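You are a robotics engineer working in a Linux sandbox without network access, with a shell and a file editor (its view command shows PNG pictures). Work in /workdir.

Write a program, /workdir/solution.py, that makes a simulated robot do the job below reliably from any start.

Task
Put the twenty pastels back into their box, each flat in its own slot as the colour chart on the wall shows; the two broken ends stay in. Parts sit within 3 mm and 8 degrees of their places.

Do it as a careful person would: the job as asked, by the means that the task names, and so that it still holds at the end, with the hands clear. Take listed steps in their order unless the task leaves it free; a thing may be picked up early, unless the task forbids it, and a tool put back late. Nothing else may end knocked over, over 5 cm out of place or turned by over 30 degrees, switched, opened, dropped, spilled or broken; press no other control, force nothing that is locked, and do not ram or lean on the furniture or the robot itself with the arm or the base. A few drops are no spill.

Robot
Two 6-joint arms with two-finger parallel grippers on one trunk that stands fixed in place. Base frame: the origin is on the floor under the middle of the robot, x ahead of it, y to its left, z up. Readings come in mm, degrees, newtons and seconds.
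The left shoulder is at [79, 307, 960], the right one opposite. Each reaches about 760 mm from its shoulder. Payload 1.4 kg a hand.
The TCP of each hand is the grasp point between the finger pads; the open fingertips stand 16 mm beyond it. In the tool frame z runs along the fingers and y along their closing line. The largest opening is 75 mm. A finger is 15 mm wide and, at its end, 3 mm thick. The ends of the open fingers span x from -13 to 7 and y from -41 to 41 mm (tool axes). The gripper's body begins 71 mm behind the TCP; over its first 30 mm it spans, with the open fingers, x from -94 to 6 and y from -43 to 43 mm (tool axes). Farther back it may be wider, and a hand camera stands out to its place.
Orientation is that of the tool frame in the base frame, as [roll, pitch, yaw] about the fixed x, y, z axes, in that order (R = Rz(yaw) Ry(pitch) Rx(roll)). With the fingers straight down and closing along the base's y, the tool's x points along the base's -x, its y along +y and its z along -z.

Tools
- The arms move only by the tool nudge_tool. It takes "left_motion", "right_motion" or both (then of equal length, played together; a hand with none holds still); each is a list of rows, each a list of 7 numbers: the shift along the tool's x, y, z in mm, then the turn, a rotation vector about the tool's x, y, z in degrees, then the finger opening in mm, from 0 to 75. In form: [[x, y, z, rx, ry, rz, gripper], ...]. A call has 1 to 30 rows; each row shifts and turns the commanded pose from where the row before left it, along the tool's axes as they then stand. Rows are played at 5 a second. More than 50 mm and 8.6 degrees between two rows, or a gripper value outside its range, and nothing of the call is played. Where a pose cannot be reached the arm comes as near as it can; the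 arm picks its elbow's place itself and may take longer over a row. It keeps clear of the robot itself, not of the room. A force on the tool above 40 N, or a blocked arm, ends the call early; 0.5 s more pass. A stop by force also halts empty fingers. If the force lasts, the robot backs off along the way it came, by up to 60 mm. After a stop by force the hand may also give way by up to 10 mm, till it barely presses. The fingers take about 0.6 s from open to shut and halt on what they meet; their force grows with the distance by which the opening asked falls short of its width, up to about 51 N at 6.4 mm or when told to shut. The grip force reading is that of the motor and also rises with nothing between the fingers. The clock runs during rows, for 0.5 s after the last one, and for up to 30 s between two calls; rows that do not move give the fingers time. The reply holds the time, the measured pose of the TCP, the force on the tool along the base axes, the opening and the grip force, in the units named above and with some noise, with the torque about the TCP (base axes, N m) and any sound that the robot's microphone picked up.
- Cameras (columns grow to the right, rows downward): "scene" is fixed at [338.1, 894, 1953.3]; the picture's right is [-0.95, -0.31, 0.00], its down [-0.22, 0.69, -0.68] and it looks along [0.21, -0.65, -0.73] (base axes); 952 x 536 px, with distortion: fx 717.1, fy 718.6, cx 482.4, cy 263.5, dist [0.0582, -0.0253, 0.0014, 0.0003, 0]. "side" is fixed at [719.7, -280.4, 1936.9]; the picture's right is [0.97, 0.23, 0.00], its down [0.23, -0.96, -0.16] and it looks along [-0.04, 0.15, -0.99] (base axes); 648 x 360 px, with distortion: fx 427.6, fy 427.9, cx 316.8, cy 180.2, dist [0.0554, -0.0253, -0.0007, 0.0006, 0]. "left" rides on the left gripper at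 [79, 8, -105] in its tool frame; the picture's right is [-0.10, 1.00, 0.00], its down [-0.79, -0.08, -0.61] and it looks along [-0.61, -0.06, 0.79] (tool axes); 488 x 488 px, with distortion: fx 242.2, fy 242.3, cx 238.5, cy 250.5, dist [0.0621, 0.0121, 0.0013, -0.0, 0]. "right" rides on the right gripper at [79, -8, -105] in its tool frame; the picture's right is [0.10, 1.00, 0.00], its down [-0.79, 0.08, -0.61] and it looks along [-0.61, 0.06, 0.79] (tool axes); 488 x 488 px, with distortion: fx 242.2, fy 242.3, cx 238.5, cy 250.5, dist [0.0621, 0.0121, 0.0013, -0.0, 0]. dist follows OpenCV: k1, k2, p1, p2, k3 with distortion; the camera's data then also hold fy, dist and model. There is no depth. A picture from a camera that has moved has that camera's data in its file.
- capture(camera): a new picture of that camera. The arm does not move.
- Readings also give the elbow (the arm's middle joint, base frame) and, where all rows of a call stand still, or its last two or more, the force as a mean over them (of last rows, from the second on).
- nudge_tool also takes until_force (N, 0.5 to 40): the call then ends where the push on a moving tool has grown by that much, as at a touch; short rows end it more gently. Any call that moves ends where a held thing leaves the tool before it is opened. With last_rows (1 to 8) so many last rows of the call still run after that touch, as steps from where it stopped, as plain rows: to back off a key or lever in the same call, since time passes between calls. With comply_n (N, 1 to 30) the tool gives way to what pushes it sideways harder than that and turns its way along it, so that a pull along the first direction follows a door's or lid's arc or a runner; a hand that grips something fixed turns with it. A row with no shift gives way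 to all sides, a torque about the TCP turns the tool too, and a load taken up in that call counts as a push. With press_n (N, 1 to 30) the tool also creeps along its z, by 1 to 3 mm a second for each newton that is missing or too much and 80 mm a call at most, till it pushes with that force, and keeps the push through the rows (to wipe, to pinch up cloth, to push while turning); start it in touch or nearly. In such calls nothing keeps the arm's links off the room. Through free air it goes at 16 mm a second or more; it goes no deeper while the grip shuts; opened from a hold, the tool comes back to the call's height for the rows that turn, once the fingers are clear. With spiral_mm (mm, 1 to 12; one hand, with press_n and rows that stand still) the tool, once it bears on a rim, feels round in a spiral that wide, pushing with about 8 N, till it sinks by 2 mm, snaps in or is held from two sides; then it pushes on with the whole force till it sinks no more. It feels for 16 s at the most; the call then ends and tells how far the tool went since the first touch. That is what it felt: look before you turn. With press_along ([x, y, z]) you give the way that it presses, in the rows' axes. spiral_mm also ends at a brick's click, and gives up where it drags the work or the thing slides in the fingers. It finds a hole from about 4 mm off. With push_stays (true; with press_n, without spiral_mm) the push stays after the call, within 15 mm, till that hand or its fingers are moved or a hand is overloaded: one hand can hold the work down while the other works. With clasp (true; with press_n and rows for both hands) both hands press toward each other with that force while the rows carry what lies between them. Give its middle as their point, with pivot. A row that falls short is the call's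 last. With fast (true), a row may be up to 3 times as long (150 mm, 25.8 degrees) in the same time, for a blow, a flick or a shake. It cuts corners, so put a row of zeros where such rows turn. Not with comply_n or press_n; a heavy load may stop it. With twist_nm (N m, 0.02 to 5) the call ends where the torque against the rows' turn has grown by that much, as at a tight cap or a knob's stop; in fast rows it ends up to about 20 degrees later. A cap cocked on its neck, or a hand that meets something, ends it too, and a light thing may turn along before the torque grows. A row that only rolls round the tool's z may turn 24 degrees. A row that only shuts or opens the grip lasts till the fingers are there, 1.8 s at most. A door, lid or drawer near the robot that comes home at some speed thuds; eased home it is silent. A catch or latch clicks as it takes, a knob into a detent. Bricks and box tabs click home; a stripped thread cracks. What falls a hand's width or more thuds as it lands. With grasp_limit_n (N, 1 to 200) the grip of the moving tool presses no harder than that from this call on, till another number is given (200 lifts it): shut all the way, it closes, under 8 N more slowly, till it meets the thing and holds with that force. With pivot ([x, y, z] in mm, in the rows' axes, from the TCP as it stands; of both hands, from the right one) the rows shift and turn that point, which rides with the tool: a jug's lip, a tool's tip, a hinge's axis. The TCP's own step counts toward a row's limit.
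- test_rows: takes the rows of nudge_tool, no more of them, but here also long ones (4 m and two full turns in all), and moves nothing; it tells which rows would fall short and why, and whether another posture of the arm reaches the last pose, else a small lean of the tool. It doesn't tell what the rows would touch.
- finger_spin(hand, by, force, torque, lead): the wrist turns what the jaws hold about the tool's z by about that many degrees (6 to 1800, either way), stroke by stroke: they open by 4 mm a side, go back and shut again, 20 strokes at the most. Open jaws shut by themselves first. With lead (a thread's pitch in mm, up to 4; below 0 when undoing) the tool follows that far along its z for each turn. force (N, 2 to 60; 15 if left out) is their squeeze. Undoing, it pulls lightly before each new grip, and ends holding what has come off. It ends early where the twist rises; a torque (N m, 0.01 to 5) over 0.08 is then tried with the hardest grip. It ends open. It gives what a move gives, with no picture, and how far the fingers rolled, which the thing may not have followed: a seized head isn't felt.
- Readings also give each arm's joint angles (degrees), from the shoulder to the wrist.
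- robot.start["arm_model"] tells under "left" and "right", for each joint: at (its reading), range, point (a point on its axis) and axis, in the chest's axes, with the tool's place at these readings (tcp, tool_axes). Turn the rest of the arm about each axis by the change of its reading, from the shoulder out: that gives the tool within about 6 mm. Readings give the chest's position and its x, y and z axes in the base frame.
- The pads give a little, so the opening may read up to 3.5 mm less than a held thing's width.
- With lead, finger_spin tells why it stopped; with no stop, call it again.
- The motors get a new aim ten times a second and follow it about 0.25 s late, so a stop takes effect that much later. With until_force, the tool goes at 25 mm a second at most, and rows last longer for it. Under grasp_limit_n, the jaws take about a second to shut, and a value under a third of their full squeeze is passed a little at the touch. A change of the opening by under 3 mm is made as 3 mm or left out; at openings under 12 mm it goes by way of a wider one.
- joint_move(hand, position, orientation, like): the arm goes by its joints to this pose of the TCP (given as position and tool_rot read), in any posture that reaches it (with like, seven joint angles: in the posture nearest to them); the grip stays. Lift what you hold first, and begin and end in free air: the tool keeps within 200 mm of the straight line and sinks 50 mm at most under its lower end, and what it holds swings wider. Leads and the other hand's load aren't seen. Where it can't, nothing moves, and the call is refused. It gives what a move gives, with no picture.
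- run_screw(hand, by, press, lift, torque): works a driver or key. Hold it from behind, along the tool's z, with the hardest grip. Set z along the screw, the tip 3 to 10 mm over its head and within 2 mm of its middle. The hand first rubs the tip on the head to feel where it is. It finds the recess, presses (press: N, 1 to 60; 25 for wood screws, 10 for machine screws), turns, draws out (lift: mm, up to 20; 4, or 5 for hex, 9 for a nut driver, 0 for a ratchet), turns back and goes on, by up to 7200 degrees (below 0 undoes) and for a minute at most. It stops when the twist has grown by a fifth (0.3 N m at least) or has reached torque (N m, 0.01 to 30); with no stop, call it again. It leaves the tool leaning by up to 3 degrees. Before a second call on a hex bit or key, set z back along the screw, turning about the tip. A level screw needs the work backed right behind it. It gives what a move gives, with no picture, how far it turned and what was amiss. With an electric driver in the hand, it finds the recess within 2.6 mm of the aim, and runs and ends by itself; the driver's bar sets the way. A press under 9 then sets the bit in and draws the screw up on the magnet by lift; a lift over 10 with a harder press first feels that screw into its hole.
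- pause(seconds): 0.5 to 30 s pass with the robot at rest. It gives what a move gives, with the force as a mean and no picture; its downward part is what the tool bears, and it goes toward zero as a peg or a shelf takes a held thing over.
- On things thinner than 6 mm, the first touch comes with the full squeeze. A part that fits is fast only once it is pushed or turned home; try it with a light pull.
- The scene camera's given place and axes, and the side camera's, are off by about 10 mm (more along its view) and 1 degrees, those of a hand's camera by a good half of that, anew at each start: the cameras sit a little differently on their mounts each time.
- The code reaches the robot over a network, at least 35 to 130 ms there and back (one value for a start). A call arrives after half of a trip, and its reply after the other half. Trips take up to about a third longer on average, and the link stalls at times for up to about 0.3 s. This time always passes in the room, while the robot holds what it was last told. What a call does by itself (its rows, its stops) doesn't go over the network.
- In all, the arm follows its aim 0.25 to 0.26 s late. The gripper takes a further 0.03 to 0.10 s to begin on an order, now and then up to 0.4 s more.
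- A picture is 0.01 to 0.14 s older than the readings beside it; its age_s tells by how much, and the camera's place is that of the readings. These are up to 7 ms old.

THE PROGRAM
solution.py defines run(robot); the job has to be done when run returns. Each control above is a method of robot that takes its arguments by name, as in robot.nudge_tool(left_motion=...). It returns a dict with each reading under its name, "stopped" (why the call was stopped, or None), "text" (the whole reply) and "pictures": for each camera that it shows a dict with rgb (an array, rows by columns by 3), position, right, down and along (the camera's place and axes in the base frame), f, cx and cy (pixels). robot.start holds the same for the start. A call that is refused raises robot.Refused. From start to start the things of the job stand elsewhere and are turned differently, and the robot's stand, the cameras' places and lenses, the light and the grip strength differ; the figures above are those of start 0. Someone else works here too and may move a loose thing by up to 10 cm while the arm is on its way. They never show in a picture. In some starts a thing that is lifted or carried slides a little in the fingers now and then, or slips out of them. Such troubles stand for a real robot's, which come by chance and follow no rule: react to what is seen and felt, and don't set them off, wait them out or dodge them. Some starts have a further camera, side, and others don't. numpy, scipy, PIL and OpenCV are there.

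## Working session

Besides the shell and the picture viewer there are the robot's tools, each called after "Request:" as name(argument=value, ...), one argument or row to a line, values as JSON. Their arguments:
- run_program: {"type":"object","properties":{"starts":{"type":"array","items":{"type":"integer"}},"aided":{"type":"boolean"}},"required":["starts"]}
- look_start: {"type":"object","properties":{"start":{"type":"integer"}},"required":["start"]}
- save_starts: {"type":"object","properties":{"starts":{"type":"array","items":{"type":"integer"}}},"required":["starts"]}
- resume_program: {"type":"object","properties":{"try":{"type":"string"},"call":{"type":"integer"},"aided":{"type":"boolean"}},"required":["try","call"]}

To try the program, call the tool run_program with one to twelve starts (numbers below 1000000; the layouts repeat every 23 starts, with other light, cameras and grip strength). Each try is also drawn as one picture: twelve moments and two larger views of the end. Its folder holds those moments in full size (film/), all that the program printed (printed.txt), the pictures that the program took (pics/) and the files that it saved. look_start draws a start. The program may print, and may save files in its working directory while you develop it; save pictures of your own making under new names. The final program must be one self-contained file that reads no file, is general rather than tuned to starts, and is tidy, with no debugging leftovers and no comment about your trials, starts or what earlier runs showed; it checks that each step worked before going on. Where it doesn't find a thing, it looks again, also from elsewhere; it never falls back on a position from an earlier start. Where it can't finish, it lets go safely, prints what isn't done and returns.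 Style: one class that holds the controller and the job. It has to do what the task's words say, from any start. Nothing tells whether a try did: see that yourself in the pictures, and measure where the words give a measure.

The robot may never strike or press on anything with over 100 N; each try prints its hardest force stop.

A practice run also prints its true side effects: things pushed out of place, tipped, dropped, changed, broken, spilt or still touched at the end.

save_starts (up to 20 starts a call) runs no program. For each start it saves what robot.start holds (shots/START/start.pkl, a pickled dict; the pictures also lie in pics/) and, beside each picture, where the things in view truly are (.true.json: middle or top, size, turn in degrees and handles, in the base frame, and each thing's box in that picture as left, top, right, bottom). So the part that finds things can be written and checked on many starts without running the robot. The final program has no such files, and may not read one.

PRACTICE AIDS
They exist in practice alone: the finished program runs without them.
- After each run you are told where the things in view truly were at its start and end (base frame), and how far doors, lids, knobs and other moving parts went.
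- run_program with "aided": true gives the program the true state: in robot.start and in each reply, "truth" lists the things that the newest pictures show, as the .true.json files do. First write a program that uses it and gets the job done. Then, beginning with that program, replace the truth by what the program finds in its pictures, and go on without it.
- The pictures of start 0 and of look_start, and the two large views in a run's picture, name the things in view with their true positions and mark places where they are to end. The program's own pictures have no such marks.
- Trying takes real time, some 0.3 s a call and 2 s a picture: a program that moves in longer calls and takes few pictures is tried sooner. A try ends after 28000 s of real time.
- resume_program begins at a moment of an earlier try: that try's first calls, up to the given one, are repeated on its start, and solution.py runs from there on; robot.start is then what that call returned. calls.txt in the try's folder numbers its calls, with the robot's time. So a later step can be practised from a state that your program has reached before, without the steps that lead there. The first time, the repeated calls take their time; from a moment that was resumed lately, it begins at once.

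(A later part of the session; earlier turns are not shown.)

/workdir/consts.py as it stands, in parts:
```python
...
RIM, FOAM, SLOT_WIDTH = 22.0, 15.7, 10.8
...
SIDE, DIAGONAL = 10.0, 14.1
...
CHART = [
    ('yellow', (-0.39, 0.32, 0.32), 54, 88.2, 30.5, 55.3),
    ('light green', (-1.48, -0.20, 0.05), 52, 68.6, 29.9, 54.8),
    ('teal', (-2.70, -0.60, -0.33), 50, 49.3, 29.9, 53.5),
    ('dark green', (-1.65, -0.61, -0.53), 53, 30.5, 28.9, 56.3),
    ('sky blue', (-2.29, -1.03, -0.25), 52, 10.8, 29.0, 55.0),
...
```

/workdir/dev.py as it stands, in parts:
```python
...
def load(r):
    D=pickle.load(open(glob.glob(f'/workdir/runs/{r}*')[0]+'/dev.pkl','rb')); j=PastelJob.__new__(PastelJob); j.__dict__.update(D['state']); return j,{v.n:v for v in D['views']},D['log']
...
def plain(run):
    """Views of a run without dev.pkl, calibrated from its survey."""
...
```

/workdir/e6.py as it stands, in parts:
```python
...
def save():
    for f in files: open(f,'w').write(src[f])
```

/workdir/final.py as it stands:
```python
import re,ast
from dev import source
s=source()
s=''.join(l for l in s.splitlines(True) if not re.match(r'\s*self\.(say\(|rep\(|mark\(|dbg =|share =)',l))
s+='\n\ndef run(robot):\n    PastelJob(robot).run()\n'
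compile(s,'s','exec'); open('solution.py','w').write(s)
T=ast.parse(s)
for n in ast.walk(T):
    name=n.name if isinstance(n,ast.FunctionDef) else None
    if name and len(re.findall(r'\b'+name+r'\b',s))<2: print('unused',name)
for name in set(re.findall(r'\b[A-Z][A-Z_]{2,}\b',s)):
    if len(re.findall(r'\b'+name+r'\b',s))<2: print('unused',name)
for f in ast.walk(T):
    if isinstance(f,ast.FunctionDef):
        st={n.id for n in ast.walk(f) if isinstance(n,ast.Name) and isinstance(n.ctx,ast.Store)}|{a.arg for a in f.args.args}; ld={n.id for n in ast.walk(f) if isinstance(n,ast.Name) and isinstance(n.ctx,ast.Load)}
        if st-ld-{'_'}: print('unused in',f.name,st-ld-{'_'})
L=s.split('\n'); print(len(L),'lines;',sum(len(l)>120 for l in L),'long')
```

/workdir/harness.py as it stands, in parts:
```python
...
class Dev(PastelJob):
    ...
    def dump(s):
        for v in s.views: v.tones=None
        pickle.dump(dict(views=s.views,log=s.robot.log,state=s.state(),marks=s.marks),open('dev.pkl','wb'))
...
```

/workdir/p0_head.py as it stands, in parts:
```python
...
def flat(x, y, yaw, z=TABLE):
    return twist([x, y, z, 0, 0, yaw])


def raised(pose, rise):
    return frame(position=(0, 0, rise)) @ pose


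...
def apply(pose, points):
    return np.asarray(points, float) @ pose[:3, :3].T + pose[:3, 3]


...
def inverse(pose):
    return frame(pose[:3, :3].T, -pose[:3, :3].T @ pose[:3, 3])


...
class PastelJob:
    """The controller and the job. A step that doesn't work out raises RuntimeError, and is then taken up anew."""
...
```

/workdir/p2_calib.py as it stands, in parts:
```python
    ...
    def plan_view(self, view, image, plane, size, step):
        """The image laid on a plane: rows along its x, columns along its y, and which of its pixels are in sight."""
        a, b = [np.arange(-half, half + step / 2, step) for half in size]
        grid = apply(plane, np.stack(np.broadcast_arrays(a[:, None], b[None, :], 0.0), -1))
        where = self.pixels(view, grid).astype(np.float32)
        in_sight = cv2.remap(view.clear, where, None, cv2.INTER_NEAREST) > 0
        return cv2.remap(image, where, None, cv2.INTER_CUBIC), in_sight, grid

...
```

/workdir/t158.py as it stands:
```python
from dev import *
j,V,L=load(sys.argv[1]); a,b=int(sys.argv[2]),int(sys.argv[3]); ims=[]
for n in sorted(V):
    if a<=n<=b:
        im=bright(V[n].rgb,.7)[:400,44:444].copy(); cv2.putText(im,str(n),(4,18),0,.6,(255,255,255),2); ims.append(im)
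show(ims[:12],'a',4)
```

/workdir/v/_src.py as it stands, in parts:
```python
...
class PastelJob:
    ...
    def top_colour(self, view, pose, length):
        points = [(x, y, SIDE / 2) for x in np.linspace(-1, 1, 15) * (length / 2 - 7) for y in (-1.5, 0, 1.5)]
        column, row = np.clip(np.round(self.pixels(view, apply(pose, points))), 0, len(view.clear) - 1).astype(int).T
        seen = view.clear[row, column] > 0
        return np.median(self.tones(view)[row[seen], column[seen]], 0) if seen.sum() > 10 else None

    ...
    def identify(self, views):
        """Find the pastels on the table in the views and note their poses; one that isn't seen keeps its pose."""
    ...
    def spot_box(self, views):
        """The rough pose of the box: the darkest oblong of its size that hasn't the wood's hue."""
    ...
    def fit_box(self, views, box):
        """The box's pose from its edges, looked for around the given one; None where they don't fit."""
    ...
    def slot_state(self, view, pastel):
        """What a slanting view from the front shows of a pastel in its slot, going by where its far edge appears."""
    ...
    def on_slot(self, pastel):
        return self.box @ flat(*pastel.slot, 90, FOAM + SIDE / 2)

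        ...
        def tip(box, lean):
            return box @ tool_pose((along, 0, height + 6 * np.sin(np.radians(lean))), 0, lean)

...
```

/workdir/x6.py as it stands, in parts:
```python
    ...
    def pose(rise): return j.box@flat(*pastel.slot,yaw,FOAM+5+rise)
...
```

```bash
cd /workdir; grep "MISHAP\|FERRY\|INSERT\|pressed\|HEARD\|SQUARE" runs/058_start147/printed.txt | sed 's/\[\([0-9]*\) [0-9]*s\]/\1/; s/ \[.*//' | tr '\n' ';' | cut -c1-2500; echo; grep -c "dip off" runs/058_start147/printed.txt; python3 t158.py 058 1470 1510
```

```text
324 FERRY white right 180 -14 0;341 FERRY yellow left 0 14 -10;375 INSERT light green left 28 -13;397 pressed -2.57;413 FERRY ochre left 180 26 0;455 INSERT yellow left -15 13;471 pressed 1.87;480 pressed 1.43;516 MISHAP the fingers do not get down beside the peach pastel;536 INSERT dark green left 15 -14;546 pressed -2.23;584 INSERT sky blue left 8 -13;594 pressed -2.39;619 INSERT white right -8 4;656 pressed -1.09;674 INSERT royal blue right 22 13;687 pressed -2.89;717 INSERT light orange right 0 -13;724 pressed -2.69;764 INSERT ochre right 8 -5;783 pressed -1.56;792 FERRY teal right 180 0 0;828 INSERT teal left 28 -13;850 pressed -4.17;883 INSERT navy blue left 0 -13;893 pressed -0.06;899 pressed -0.34;919 MISHAP the navy blue pastel does not lie flat in its slot;919 FERRY navy blue left 180 0 0;945 INSERT umber left 0 -13;967 pressed -1.99;983 FERRY dark orange left 180 14 0;1018 INSERT dark grey right 8 13;1025 pressed -2.10;1058 INSERT red right 8 -13;1065 pressed -2.64;1098 INSERT magenta right 8 -12;1105 pressed -2.70;1152 MISHAP the fingers do not get down beside the dark orange pastel;1165 INSERT violet left 28 12;1172 pressed -3.16;1199 INSERT peach right 28 -13;1206 pressed 0.36;1218 pressed -3.48;1252 INSERT sienna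 right 0 -12;1259 pressed -1.14;1287 INSERT navy blue left 0 -13;1300 pressed -0.24;1312 pressed -2.23;1338 INSERT dark orange right 15 -13;1345 pressed -2.03;1377 INSERT black left 0 -7;1387 pressed -1.34;1427 INSERT dark brown right 15 -12;1449 pressed -0.25;1455 pressed -0.11;

76
```

View /workdir/v/a.png

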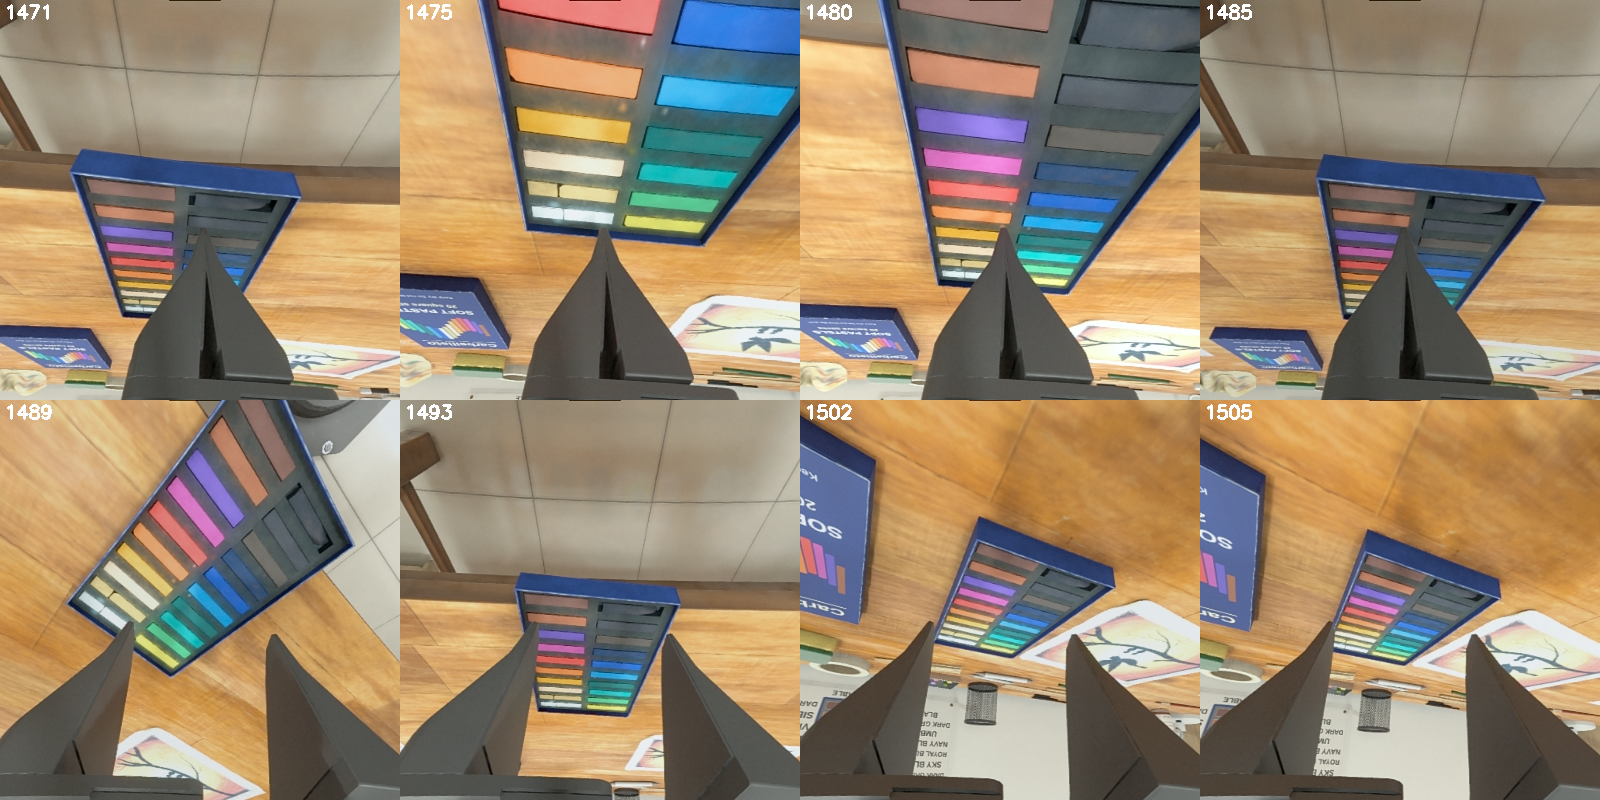

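```bash
cd /workdir; grep -B7 "do not get down" runs/058_start147/printed.txt | grep -v Trying | cut -c1-90; grep -c "do not get down" runs/046*/printed.txt runs/050*/printed.txt runs/051*/printed.txt | tr '\n' ' '; grep -A9 "899 .*pressed" runs/058_start147/printed.txt | grep -v "\] box" | cut -c1-110;  grep "navy" runs/058_start147/printed.txt | cut -c1-110 | head -14
```

```text
[504 857s] primed 3 29.70
[505 859s] settle [-1.65 -3.19 -4.44] [0.32 1.59 0.73 0.83 0.73 0.47]
[507 863s] settle [-0.65 0.20 -1.55] [0.30 1.54 0.76 0.84 0.78 0.45]
[509 867s] settle [-2.90 -3.32 -4.82] [0.29 1.45 0.74 0.96 0.78 0.44]
[511 871s] settle [-1.60 -2.08 -3.47] [0.28 1.33 0.86 1.08 0.77 0.41]
[513 875s] settle [-1.21 -2.42 -4.99] [0.30 1.21 0.92 1.17 0.73 0.41]
[515 879s] settle [0.08 0.18 -3.04] [0.30 1.09 1.04 1.21 0.74 0.37]
[516 881s] MISHAP the fingers do not get down beside the peach pastel
--
[1140 1874s] primed 16 28.80
[1141 1876s] settle [1.38 2.00 3.19] [0.40 1.07 0.91 1.04 0.74 0.45]
[1143 1880s] settle [0.83 -0.36 -4.75] [0.40 1.02 0.79 0.92 0.72 0.47]
[1145 1884s] settle [1.24 2.15 5.03] [0.40 0.98 0.91 1.04 0.75 0.48]
[1147 1887s] settle [-0.98 0.27 -1.98] [0.37 0.87 1.03 1.12 0.71 0.46]
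[1149 1891s] settle [-2.34 -2.64 -4.97] [0.36 0.84 0.91 1.08 0.69 0.46]
[1151 1895s] settle [1.80 1.32 4.77] [0.37 0.87 1.03 1.16 0.68 0.46]
[1152 1896s] MISHAP the fingers do not get down beside the dark orange pastel
runs/046_start137/printed.txt:0 runs/046_start138/printed.txt:0 runs/046_start139/printed.txt:1 runs/046_start140/printed.txt:0 runs/046_start141/printed.txt:0 runs/050_start142/printed.txt:0 runs/050_start143/printed.txt:0 runs/050_start144/printed.txt:0 runs/050_start145/printed.txt:1 runs/050_start146/printed.txt:0 runs/051_start147/printed.txt:0 runs/051_start148/printed.txt:0 runs/051_start149/printed.txt:1 runs/051_start150/printed.txt:0 runs/051_start151/printed.txt:2 [899 1484s] pressed -0.34
[906 1494s] STATE navy blue empty [5.00 5.40 5.50] T z=780 tilt=0 foot=15
[908 1498s] PAT navy blue 22.30 0 T z=779 tilt=5 foot=11
[912 1503s] STATE navy blue empty [5.50 5.60 5.90] T z=780 tilt=0 foot=15
[915 1509s] PAT navy blue 22.09 3 T z=779 tilt=5 foot=12
[919 1514s] STATE navy blue empty [5.90 6.20 6.40] T z=780 tilt=0 foot=15
[919 1514s] MISHAP the navy blue pastel does not lie flat in its slot
[883 1463s] INSERT navy blue left 0 -13
[906 1494s] STATE navy blue empty [5.00 5.40 5.50] T z=780 tilt=0 foot=15
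[908 1498s] PAT navy blue 22.30 0 T z=779 tilt=5 foot=11
[912 1503s] STATE navy blue empty [5.50 5.60 5.90] T z=780 tilt=0 foot=15
[915 1509s] PAT navy blue 22.09 3 T z=779 tilt=5 foot=12
[919 1514s] STATE navy blue empty [5.90 6.20 6.40] T z=780 tilt=0 foot=15
[919 1514s] MISHAP the navy blue pastel does not lie flat in its slot
Trying again: the navy blue pastel does not lie flat in its slot
[919 1514s] FERRY navy blue left 180 0 0 [405.48 -7.24 780.56] [464.00 284.00]
[1287 2114s] INSERT navy blue left 0 -13
[1319 2159s] STATE navy blue slanting [9.70 8.00 6.30] T z=776 tilt=11 foot=6
[1324 2169s] PAT navy blue 14.79 0 T z=771 tilt=0 foot=6
[1328 2174s] STATE navy blue flat [4.80 4.60 5.00] T z=771 tilt=0 foot=6
The navy blue pastel is in its slot.
```

```bash
cd /workdir; python3 final.py | tail -1; cp solution.py final_v2.py; md5sum solution.py; grep -n "truth\|pickle\|open(" solution.py
```

```text
1740 lines; 0 long
44efa7fd99e90998b4a2fad59f0dc0c4  solution.py
```

Request:
run_program(
  starts=[152,153,154,155,156],
)

```text
start 152: the program ran to its end; ended at 2376 s after 1387 calls; force stops 0; side effects: none; picture: runs/059_start152/film.png
truly, at the start (base frame, mm): black pastel middle [525.0, 138.0, 765.0], turned 50.0 degrees; dark grey pastel middle [550.0, 24.0, 765.0], turned 25.0 degrees; umber pastel middle [464.0, -145.0, 765.0], turned -102.0 degrees; navy blue pastel middle [600.0, 114.0, 765.0], turned 80.0 degrees; royal blue pastel middle [416.0, 87.0, 765.0], turned 56.0 degrees; sky blue pastel middle [602.0, 210.0, 765.0], turned -91.0 degrees; dark green pastel middle [447.0, -14.0, 765.0], turned -48.0 degrees; teal pastel middle [530.0, -135.0, 765.0], turned -84.0 degrees; light green pastel middle [550.0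, -209.0, 765.0], turned -87.0 degrees; yellow pastel middle [430.0, 282.0, 765.0], turned 51.0 degrees; dark brown pastel middle [505.0, -63.0, 765.0], turned -128.0 degrees; sienna pastel middle [579.0, -335.0, 765.0], turned -155.0 degrees; violet pastel middle [391.0, -241.0, 765.0], turned -71.0 degrees; magenta pastel middle [407.0, -109.0, 765.0], turned -11.0 degrees; red pastel middle [489.0, -316.0, 765.0], turned 163.0 degrees; dark orange pastel middle [405.0, 187.0, 765.0], turned -157.0 degrees
truly, at the end (base frame, mm): black pastel middle [635.0, 27.0, 771.0], turned -86.0 degrees; dark grey pastel middle [654.0, 28.0, 771.0], turned -86.0 degrees; umber pastel middle [673.0, 30.0, 771.0], turned -86.0 degrees; navy blue pastel middle [692.0, 31.0, 771.0], turned -86.0 degrees; royal blue pastel middle [712.0, 32.0, 771.0], turned -86.0 degrees; sky blue pastel middle [732.0, 35.0, 771.0], turned 94.0 degrees; dark green pastel middle [751.0, 35.0, 771.0], turned -86.0 degrees; teal pastel middle [770.0, 38.0, 771.0], turned -86.0 degrees; light green pastel middle [789.0, 39.0, 771.0], turned 94.0 degrees; yellow pastel middle [809.0, 41.0, 771.0], turned 94.0 degrees; dark brown pastel middle [637.0, -35.0, 771.0], turned -86.0 degrees; sienna pastel middle [657.0, -34.0, 771.0], turned -86.0 degrees; violet pastel middle [676.0, -33.0, 771.0], turned 94.0 degrees; magenta pastel middle [695.0, -31.0, 771.0], turned -86.0 degrees; red pastel middle [715.0, -29.0, 771.0], turned 94.0 degrees; dark orange pastel middle [735.0, -27.0, 771.0], turned -86.0 degrees
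Trying again: the box is not where it was
Trying again: the fingers do not get down beside the yellow pastel
The ochre pastel is in its slot.
The dark green pastel is in its slot.
The yellow pastel is in its slot.
The royal blue pastel is in its slot.
The light green pastel is in its slot.
The white pastel is in its slot.
The teal pastel is in its slot.
Trying again: the sky blue pastel does not lie flat in its slot
The light orange pastel is in its slot.
The umber pastel is in its slot.
The red pastel is in its slot.
The peach pastel is in its slot.
The dark grey pastel is in its slot.
The navy blue pastel is in its slot.
The magenta pastel is in its slot.
The violet pastel is in its slot.
The sienna pastel is in its slot.
The sky blue pastel is in its slot.
The dark orange pastel is in its slot.
The dark brown pastel is in its slot.
Trying again: the fingers do not get down beside the black pastel
The black pastel is in its slot.
All twenty pastels are in their slots.

start 153: the program ran to its end; ended at 2081 s after 1252 calls; force stops 0; side effects: none; picture: runs/059_start153/film.png
truly, at the start (base frame, mm): black pastel middle [498.0, 201.0, 765.0], turned -4.0 degrees; dark grey pastel middle [501.0, -179.0, 765.0], turned -95.0 degrees; umber pastel middle [459.0, 375.0, 765.0], turned -58.0 degrees; navy blue pastel middle [371.0, -103.0, 765.0], turned -146.0 degrees; royal blue pastel middle [336.0, 102.0, 765.0], turned 164.0 degrees; sky blue pastel middle [367.0, -50.0, 765.0], turned 23.0 degrees; dark green pastel middle [370.0, 377.0, 765.0], turned -51.0 degrees; teal pastel middle [548.0, -280.0, 765.0], turned -89.0 degrees; light green pastel middle [443.0, -284.0, 765.0], turned 114.0 degrees; yellow pastel middle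 [399.0, 266.0, 765.0], turned -159.0 degrees; dark brown pastel middle [552.0, 145.0, 765.0], turned -6.0 degrees; sienna pastel middle [504.0, -108.0, 765.0], turned -130.0 degrees; violet pastel middle [518.0, -43.0, 765.0], turned -98.0 degrees; magenta pastel middle [467.0, 305.0, 765.0], turned -95.0 degrees; red pastel middle [501.0, 53.0, 765.0], turned -105.0 degrees; dark orange pastel middle [521.0, 320.0, 765.0], turned -163.0 degrees
truly, at the end (base frame, mm): black pastel middle [594.0, 66.0, 771.0], turned -87.0 degrees; dark grey pastel middle [613.0, 67.0, 771.0], turned -87.0 degrees; umber pastel middle [632.0, 69.0, 771.0], turned 93.0 degrees; navy blue pastel middle [652.0, 69.0, 771.0], turned -87.0 degrees; royal blue pastel middle [672.0, 70.0, 771.0], turned 93.0 degrees; sky blue pastel middle [691.0, 71.0, 771.0], turned 93.0 degrees; dark green pastel middle [711.0, 72.0, 771.0], turned 93.0 degrees; teal pastel middle [729.0, 74.0, 771.0], turned 93.0 degrees; light green pastel middle [749.0, 75.0, 771.0], turned -87.0 degrees; yellow pastel middle [768.0, 76.0, 771.0], turned 93.0 degrees; dark brown pastel middle [595.0, 4.0, 771.0], turned -87.0 degrees; sienna pastel middle [614.0, 5.0, 771.0], turned -87.0 degrees; violet pastel middle [634.0, 6.0, 771.0], turned -87.0 degrees; magenta pastel middle [653.0, 7.0, 771.0], turned 93.0 degrees; red pastel middle [673.0, 9.0, 771.0], turned -88.0 degrees; dark orange pastel middle [693.0, 9.0, 771.0], turned 93.0 degrees
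Trying again: the yellow pastel does not lie flat in its slot
The white pastel is in its slot.
The ochre pastel is in its slot.
The dark green pastel is in its slot.
The light orange pastel is in its slot.
The light green pastel is in its slot.
The dark orange pastel is in its slot.
The sky blue pastel is in its slot.
The yellow pastel is in its slot.
The peach pastel is in its slot.
Trying again: the fingers do not get down beside the teal pastel
The royal blue pastel is in its slot.
The red pastel is in its slot.
The navy blue pastel is in its slot.
The magenta pastel is in its slot.
The umber pastel is in its slot.
The violet pastel is in its slot.
The dark grey pastel is in its slot.
The sienna pastel is in its slot.
The teal pastel is in its slot.
The black pastel is in its slot.
The dark brown pastel is in its slot.
All twenty pastels are in their slots.

start 154: the program ran to its end; ended at 1979 s after 1215 calls; force stops 0; side effects: none; picture: runs/059_start154/film.png
truly, at the start (base frame, mm): black pastel middle [409.0, 223.0, 765.0], turned -68.0 degrees; dark grey pastel middle [303.0, -434.0, 765.0], turned 46.0 degrees; umber pastel middle [434.0, -112.0, 765.0], turned -120.0 degrees; navy blue pastel middle [337.0, 209.0, 765.0], turned 16.0 degrees; royal blue pastel middle [392.0, -254.0, 765.0], turned -164.0 degrees; sky blue pastel middle [334.0, -174.0, 765.0], turned -9.0 degrees; dark green pastel middle [440.0, -51.0, 765.0], turned -10.0 degrees; teal pastel middle [315.0, -271.0, 765.0], turned -46.0 degrees; light green pastel middle [326.0, -356.0, 765.0], turned -71.0 degrees; yellow pastel middle [493.0, 45.0, 765.0], turned 94.0 degrees; dark brown pastel middle [474.0, -397.0, 765.0], turned -131.0 degrees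; sienna pastel middle [394.0, -432.0, 765.0], turned 22.0 degrees; violet pastel middle [336.0, -127.0, 765.0], turned 149.0 degrees; magenta pastel middle [503.0, 188.0, 765.0], turned 50.0 degrees; red pastel middle [470.0, -263.0, 765.0], turned 70.0 degrees; dark orange pastel middle [342.0, 6.0, 765.0], turned 56.0 degrees
truly, at the end (base frame, mm): black pastel middle [541.0, -77.0, 771.0], turned -86.0 degrees; dark grey pastel middle [560.0, -75.0, 771.0], turned 94.0 degrees; umber pastel middle [579.0, -73.0, 771.0], turned -86.0 degrees; navy blue pastel middle [590.0, -73.0, 780.0], turned -86.0 degrees; royal blue pastel middle [618.0, -71.0, 771.0], turned -86.0 degrees; sky blue pastel middle [637.0, -70.0, 771.0], turned 94.0 degrees; dark green pastel middle [657.0, -69.0, 771.0], turned -86.0 degrees; teal pastel middle [676.0, -67.0, 771.0], turned -87.0 degrees; light green pastel middle [695.0, -66.0, 771.0], turned 94.0 degrees; yellow pastel middle [715.0, -64.0, 771.0], turned -87.0 degrees; dark brown pastel middle [543.0, -139.0, 771.0], turned 94.0 degrees; sienna pastel middle [562.0, -137.0, 771.0], turned -86.0 degrees; violet pastel middle [582.0, -136.0, 771.0], turned -86.0 degrees; magenta pastel middle [601.0, -135.0, 771.0], turned -86.0 degrees; red pastel middle [620.0, -132.0, 771.0], turned -86.0 degrees; dark orange pastel middle [640.0, -132.0, 771.0], turned -86.0 degrees
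The white pastel is in its slot.
The light green pastel is in its slot.
The ochre pastel is in its slot.
The teal pastel is in its slot.
The yellow pastel is in its slot.
The dark green pastel is in its slot.
The light orange pastel is in its slot.
The peach pastel is in its slot.
The sky blue pastel is in its slot.
The royal blue pastel is in its slot.
The dark orange pastel is in its slot.
The red pastel is in its slot.
The violet pastel is in its slot.
The umber pastel is in its slot.
The navy blue pastel is in its slot.
The magenta pastel is in its slot.
The sienna pastel is in its slot.
The dark grey pastel is in its slot.
The dark brown pastel is in its slot.
Trying again: the black pastel does not lie flat in its slot
Trying again: the right arm was stopped: stopped in row 3 (right hand): the held thing left the tool; the commanded pose is now the measured one
The black pastel is in its slot.
All twenty pastels are in their slots.

start 155: the program ran to its end; ended at 2319 s after 1420 calls; force stops 0; side effects: none; picture: runs/059_start155/film.png
truly, at the start (base frame, mm): black pastel middle [475.0, 64.0, 765.0], turned 114.0 degrees; dark grey pastel middle [384.0, 128.0, 765.0], turned 55.0 degrees; umber pastel middle [397.0, 53.0, 765.0], turned 69.0 degrees; navy blue pastel middle [490.0, -64.0, 765.0], turned 89.0 degrees; royal blue pastel middle [449.0, -76.0, 765.0], turned -103.0 degrees; sky blue pastel middle [494.0, 336.0, 765.0], turned 166.0 degrees; dark green pastel middle [357.0, 273.0, 765.0], turned -112.0 degrees; teal pastel middle [451.0, -164.0, 765.0], turned -54.0 degrees; light green pastel middle [350.0, -259.0, 765.0], turned -31.0 degrees; yellow pastel middle [408.0, 340.0, 765.0], turned 120.0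 degrees; dark brown pastel middle [434.0, 127.0, 765.0], turned -87.0 degrees; sienna pastel middle [477.0, -282.0, 765.0], turned -97.0 degrees; violet pastel middle [298.0, 13.0, 765.0], turned -29.0 degrees; magenta pastel middle [299.0, 227.0, 765.0], turned -39.0 degrees; red pastel middle [385.0, -179.0, 765.0], turned 155.0 degrees; dark orange pastel middle [322.0, 358.0, 765.0], turned -158.0 degrees
truly, at the end (base frame, mm): black pastel middle [551.0, 63.0, 771.0], turned 92.0 degrees; dark grey pastel middle [570.0, 65.0, 771.0], turned -87.0 degrees; umber pastel middle [589.0, 66.0, 771.0], turned -87.0 degrees; navy blue pastel middle [608.0, 67.0, 771.0], turned -87.0 degrees; royal blue pastel middle [628.0, 68.0, 771.0], turned -87.0 degrees; sky blue pastel middle [648.0, 69.0, 771.0], turned 93.0 degrees; dark green pastel middle [667.0, 70.0, 771.0], turned 93.0 degrees; teal pastel middle [686.0, 71.0, 771.0], turned -87.0 degrees; light green pastel middle [705.0, 73.0, 771.0], turned -87.0 degrees; yellow pastel middle [725.0, 74.0, 771.0], turned 93.0 degrees; dark brown pastel middle [552.0, 1.0, 771.0], turned -87.0 degrees; sienna pastel middle [571.0, 2.0, 771.0], turned -87.0 degrees; violet pastel middle [591.0, 4.0, 771.0], turned -87.0 degrees; magenta pastel middle [610.0, 4.0, 771.0], turned -88.0 degrees; red pastel middle [630.0, 6.0, 771.0], turned -87.0 degrees; dark orange pastel middle [650.0, 7.0, 771.0], turned 93.0 degrees
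Trying again: the yellow pastel does not go into its slot
The ochre pastel is in its slot.
The teal pastel is in its slot.
The yellow pastel is in its slot.
The white pastel is in its slot.
The light green pastel is in its slot.
The dark green pastel is in its slot.
The sky blue pastel is in its slot.
The light orange pastel is in its slot.
The peach pastel is in its slot.
The red pastel is in its slot.
The magenta pastel is in its slot.
The umber pastel is in its slot.
The dark orange pastel is in its slot.
The violet pastel is in its slot.
The sienna pastel is in its slot.
The dark grey pastel is in its slot.
The royal blue pastel is in its slot.
The navy blue pastel is in its slot.
The dark brown pastel is in its slot.
The black pastel is in its slot.
All twenty pastels are in their slots.

start 156: the program ran to its end; ended at 2361 s after 1398 calls; force stops 0; side effects: none; picture: runs/059_start156/film.png
truly, at the start (base frame, mm): black pastel middle [588.0, 117.0, 765.0], turned 98.0 degrees; dark grey pastel middle [454.0, -134.0, 765.0], turned 22.0 degrees; umber pastel middle [530.0, -96.0, 765.0], turned -22.0 degrees; navy blue pastel middle [548.0, 53.0, 765.0], turned 130.0 degrees; royal blue pastel middle [432.0, -287.0, 765.0], turned 28.0 degrees; sky blue pastel middle [412.0, 141.0, 765.0], turned -37.0 degrees; dark green pastel middle [481.0, 77.0, 765.0], turned 129.0 degrees; teal pastel middle [541.0, -321.0, 765.0], turned 100.0 degrees; light green pastel middle [438.0, -332.0, 765.0], turned -166.0 degrees; yellow pastel middle [582.0, -46.0, 765.0], turned -8.0 degrees; dark brown pastel middle [567.0, -204.0, 765.0], turned -94.0 degrees; sienna pastel middle [407.0, -45.0, 765.0], turned -105.0 degrees;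 violet pastel middle [587.0, -126.0, 765.0], turned -109.0 degrees; magenta pastel middle [412.0, 48.0, 765.0], turned 55.0 degrees; red pastel middle [421.0, -189.0, 765.0], turned 44.0 degrees; dark orange pastel middle [565.0, 169.0, 765.0], turned -13.0 degrees
truly, at the end (base frame, mm): black pastel middle [636.0, 28.0, 771.0], turned 94.0 degrees; dark grey pastel middle [655.0, 30.0, 771.0], turned 94.0 degrees; umber pastel middle [674.0, 31.0, 771.0], turned 94.0 degrees; navy blue pastel middle [694.0, 32.0, 771.0], turned 94.0 degrees; royal blue pastel middle [714.0, 33.0, 771.0], turned 94.0 degrees; sky blue pastel middle [733.0, 35.0, 771.0], turned -87.0 degrees; dark green pastel middle [753.0, 36.0, 771.0], turned 93.0 degrees; teal pastel middle [771.0, 39.0, 771.0], turned 94.0 degrees; light green pastel middle [791.0, 39.0, 771.0], turned -86.0 degrees; yellow pastel middle [810.0, 41.0, 771.0], turned 94.0 degrees; dark brown pastel middle [638.0, -34.0, 771.0], turned 94.0 degrees; sienna pastel middle [658.0, -33.0, 771.0], turned -86.0 degrees; violet pastel middle [678.0, -32.0, 771.0], turned -86.0 degrees; magenta pastel middle [697.0, -30.0, 771.0], turned 94.0 degrees; red pastel middle [716.0, -28.0, 771.0], turned 94.0 degrees; dark orange pastel middle [736.0, -27.0, 771.0], turned 94.0 degrees
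The yellow pastel is in its slot.
The peach pastel is in its slot.
The white pastel is in its slot.
The ochre pastel is in its slot.
The light green pastel is in its slot.
Trying again: the dark green pastel does not lie flat in its slot
The red pastel is in its slot.
The sky blue pastel is in its slot.
The light orange pastel is in its slot.
The teal pastel is in its slot.
The dark orange pastel is in its slot.
The royal blue pastel is in its slot.
The violet pastel is in its slot.
The sienna pastel is in its slot.
The umber pastel is in its slot.
The navy blue pastel is in its slot.
The dark green pastel is in its slot.
The dark grey pastel is in its slot.
The magenta pastel is in its slot.
The dark brown pastel is in its slot.
The black pastel is in its slot.
All twenty pastels are in their slots.
```

```bash
cd /workdir; cat t144.py | head -20; cat > t162.py <<'E'
import sys,glob,cv2,numpy as np
from PIL import Image
ims=[]
for r in sorted(glob.glob(f'runs/{sys.argv[1]}*')):
    fs=sorted(((int(f.split('/')[-1].split('_')[0]),f) for f in glob.glob(r+'/pics/*.png')))
    for n,f in [fs[int(k)] for k in sys.argv[2:]]:
        im=(255*(np.array(Image.open(f).convert('RGB'))/255)**.7).astype(np.uint8)[:320,44:444].copy(); cv2.putText(im,f'{r[-3:]} {n}',(4,18),0,.6,(255,255,255),2); ims.append(im)
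k=len(sys.argv)-2; Image.fromarray(np.vstack([np.hstack(ims[i:i+k]) for i in range(0,len(ims),k)])).save('v/a.png')
E
python3 t162.py 059 -7 -6 -5 -4
```

```text
from dev import *
import sys
j,V,N,get=plain(sys.argv[1]); a,b=int(sys.argv[2]),int(sys.argv[3])
print(N[a:b if b else None])
ims=[]
for n in N[a:b if b else None]:
    v=get(n); im=cv2.resize(bright(v.rgb[130:330,120:360]),None,fx=1.5,fy=1.5,interpolation=cv2.INTER_CUBIC); cv2.putText(im,f'{n} {v.arm.hand}',(3,14),0,.5,(255,255,0),1); ims.append(im)
show(ims,cols=4)
```

View /workdir/v/a.png

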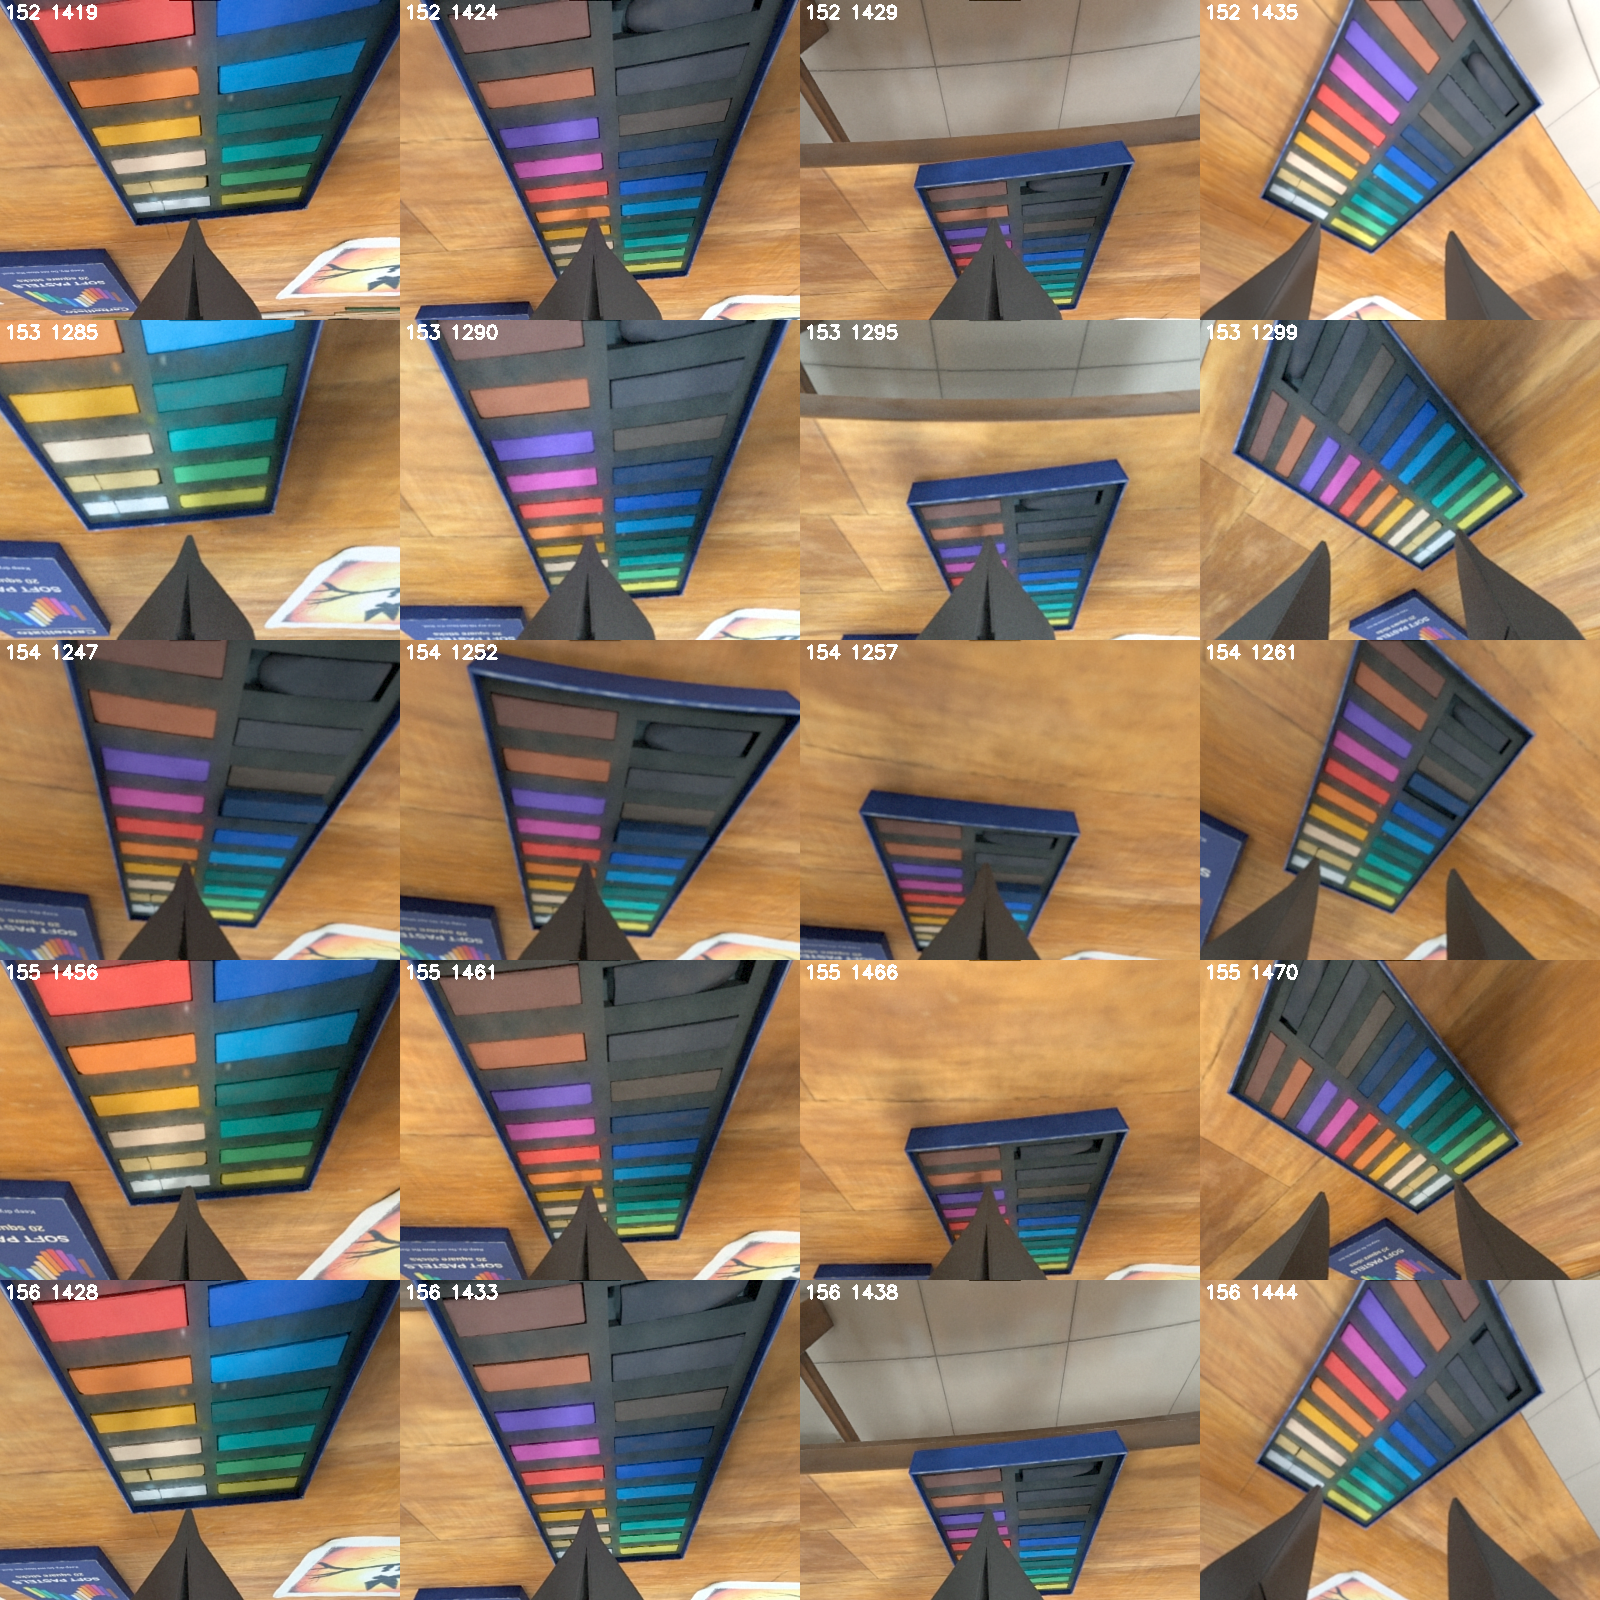

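Request:
save_starts(
  starts=[154],
)

```text
shots/154: start.pkl, pics/000_scene.true.json, pics/000_right.true.json, pics/000_left.true.json, pics/000_side.true.json
```

```bash
cd /workdir; cat > t163.py <<'E'
from dev import *
out=[]
def sample(j,v,p,tag):
    span=p.size*(.7 if p.worn else 1); base=raised(j.on_slot(p),-SIDE)
    c=[j.top_colour(v,base@flat(0,-b,0,0),span) for b in (-9.5,0,9.5)]
    if any(x is None for x in c): return
    eye=apply(inverse(j.box),v.pose[:3,3]); st=j.slot_state(v,p)
    out.append(dict(tag=tag,name=p.name,near=c[0],top=c[1],far=c[2],slant=(p.slot[0]-eye[0])/(eye[2]-FOAM),state=st,im=j.plan_view(v,v.rgb,base,(32,18),.5)[0]))
for r in sorted(glob.glob('runs/04[3-8]*/dev.pkl')+glob.glob('runs/05[078]*/dev.pkl')+glob.glob('runs/037*/dev.pkl')):
    r=r.split('/')[1]; j,V,L=load(r); P=PastelJob(Record(start=pickle.load(open('shots/147/start.pkl','rb')),Refused=KeyError)).pastels; j.pastels=P
    for v in V.values():
        if v.width>2 or v.box is None: continue
        for p,h in zip(P,v.homes): p.home=h
        b=j.fit_box([v],v.box)
        if b is None: continue
        j.box=b; tx=apply(inverse(b),v.tip[:3,3])[0]; T={t['name'][:-7]:t for t in v.truth or []}
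        for p in P:
            if abs(p.slot[0]-tx)>50: continue
            t=T.get(p.name); d=None if t is None else apply(inverse(b),t['centre'])-np.r_[p.slot,0]
            if t is not None and t['centre'][2]>777 and abs(d[0])<22 and abs(d[1])<25: sample(j,v,p,f'up {r} {v.n}')
            elif p.home and (t is None or t['centre'][2]<773): sample(j,v,p,f'flat {r} {v.n}')
        v.tones=None
pickle.dump(out,open('webs.pkl','wb')); print(len(out),sum(o['tag'][0]=='u' for o in out))
E
time python3 t163.py
```

```text
4023 33
real	1m24.214s
user	1m20.849s
sys	0m3.289s
```

```bash
cd /workdir; cat > t164.py <<'E'
exec(open('t163.py').read().split("for r in sorted")[0])
out=pickle.load(open('webs.pkl','rb')); out=[o for o in out if '154' not in o['tag'].split()[1]]
j,V,N,get=plain('059_start154'); j.identify(V); j.box=j.fit_box(V,j.spot_box(V)); 
for p in j.pastels: p.home=True
j.box=None
for n in N[-8:-3]:
    v=get(n,0); b=j.fit_box([v],j.spot_box([v])) if j.box is None else j.fit_box([v],j.box)
    if b is None: print(n,'no box'); continue
    j.box=b; tx=apply(inverse(b),v.tip[:3,3])[0]
    if abs(tx+28.8)<60: sample(j,v,j.pastels[6],f'up 154 {n}')
pickle.dump(out,open('webs.pkl','wb'))
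import collections
F=[o for o in out if o['tag'][0]=='f' and o['state']=='flat']; print(collections.Counter(o['state'] for o in out if o['tag'][0]=='f'))
for name,*_ in CHART:
    G=[o for o in F if o['name']==name]; d=np.array([o['near']-o['far'] for o in G]); h=[np.linalg.norm((o['near']-o['top'])[:2])/np.linalg.norm((o['far']-o['top'])[:2]) for o in G]
    print(f'{name:13s}',len(G),'lum',np.percentile(d[:,2],[0,2,50,98,100]),'hue ratio',np.percentile(h,[0,2,50]))
for o in out:
    if o['tag'][0]=='u' and o['state'] in('flat','empty'): print(o['tag'],o['name'],o['state'],round(o['slant'],2),'lum',round(float(o['near'][2]-o['far'][2]),2),'ratio',round(float(np.linalg.norm((o['near']-o['top'])[:2])/np.linalg.norm((o['far']-o['top'])[:2])),2))
E
python3 t164.py
```

```text
1241 no box
1246 no box
Counter({'flat': 3855, 'slanting': 104, 'askew': 31})
yellow        128 lum [ -0.09  -0.01   0.36   1.03   1.16] hue ratio [  0.71   0.76   0.97]
light green   176 lum [ -0.35  -0.19  -0.08   0.19   0.27] hue ratio [  0.51   0.54   0.64]
teal          200 lum [ -0.43  -0.20  -0.08   0.28   0.29] hue ratio [  0.66   0.72   0.94]
dark green    277 lum [ -0.26  -0.11  -0.00   0.38   0.52] hue ratio [  0.59   0.74   1.35]
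sky blue      249 lum [ -0.09  -0.01   0.08   0.50   0.57] hue ratio [  0.75   0.82   1.01]
royal blue    213 lum [ -0.26  -0.17  -0.08   0.17   0.25] hue ratio [  0.96   1.05   1.21]
navy blue     152 lum [ -0.11  -0.06  -0.02   0.19   0.32] hue ratio [  1.57   1.64   1.82]
umber         299 lum [ -0.22  -0.14   0.01   0.24   0.30] hue ratio [  0.65   0.67   0.73]
dark grey     182 lum [ -0.12  -0.07  -0.03   0.13   0.18] hue ratio [  0.84   0.88   0.98]
black         89 lum [ -0.19  -0.15   0.24   0.40   0.50] hue ratio [  0.95   1.04   2.97]
white         115 lum [  0.13   0.30   0.44   0.74   1.37] hue ratio [  0.76   0.80   0.98]
ochre         203 lum [ -0.17  -0.11   0.03   0.98   1.08] hue ratio [  0.52   0.53   0.64]
peach         199 lum [ -0.13  -0.08   0.01   0.25   0.30] hue ratio [  0.31   0.36   0.61]
light orange  226 lum [ -0.24  -0.17  -0.07   0.18   0.23] hue ratio [  0.55   0.63   0.86]
dark orange   181 lum [ -0.24  -0.17  -0.00   0.25   0.34] hue ratio [  0.94   1.02   1.17]
red           230 lum [ -0.10  -0.05   0.07   0.47   0.79] hue ratio [  0.72   0.76   0.93]
magenta       211 lum [ -0.13  -0.10   0.00   0.35   0.50] hue ratio [  0.85   0.86   1.07]
violet        229 lum [ -0.21  -0.14  -0.04   0.29   0.47] hue ratio [  1.22   1.25   1.36]
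sienna        200 lum [ -0.20  -0.16  -0.00   0.37   0.44] hue ratio [  0.41   0.42   0.82]
dark brown    96 lum [ -0.56  -0.49  -0.18   0.30   0.34] hue ratio [  1.87   1.92   3.12]
up 037_start132 917 dark brown empty 0.9 lum -0.58 ratio 59.68
up 037_start132 923 dark brown empty 0.91 lum -0.59 ratio 101.79
up 037_start132 930 dark brown empty 0.91 lum -0.62 ratio 51.84
up 043_start130 1089 dark grey empty 0.85 lum -0.31 ratio 2.7
up 043_start130 1095 dark grey empty 0.82 lum -0.32 ratio 2.83
up 043_start130 1102 dark grey empty 0.84 lum -0.32 ratio 2.36
up 050_start143 936 sienna empty 0.81 lum -0.68 ratio 54.69
up 050_start143 942 sienna empty 0.82 lum -0.66 ratio 68.42
up 050_start143 949 sienna empty 0.81 lum -0.66 ratio 40.3
up 050_start143 1156 dark brown empty 0.81 lum -0.54 ratio 98.35
up 050_start143 1162 dark brown empty 0.83 lum -0.54 ratio 86.74
up 050_start143 1169 dark brown empty 0.83 lum -0.51 ratio 60.92
up 058_start147 906 navy blue empty 0.76 lum -0.27 ratio 5.98
up 058_start147 912 navy blue empty 0.77 lum -0.23 ratio 5.76
up 058_start147 919 navy blue empty 0.77 lum -0.23 ratio 7.93
up 154 1251 navy blue flat 0.85 lum -0.41 ratio 0.38
up 154 1260 navy blue empty 0.21 lum 0.16 ratio 0.3
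```

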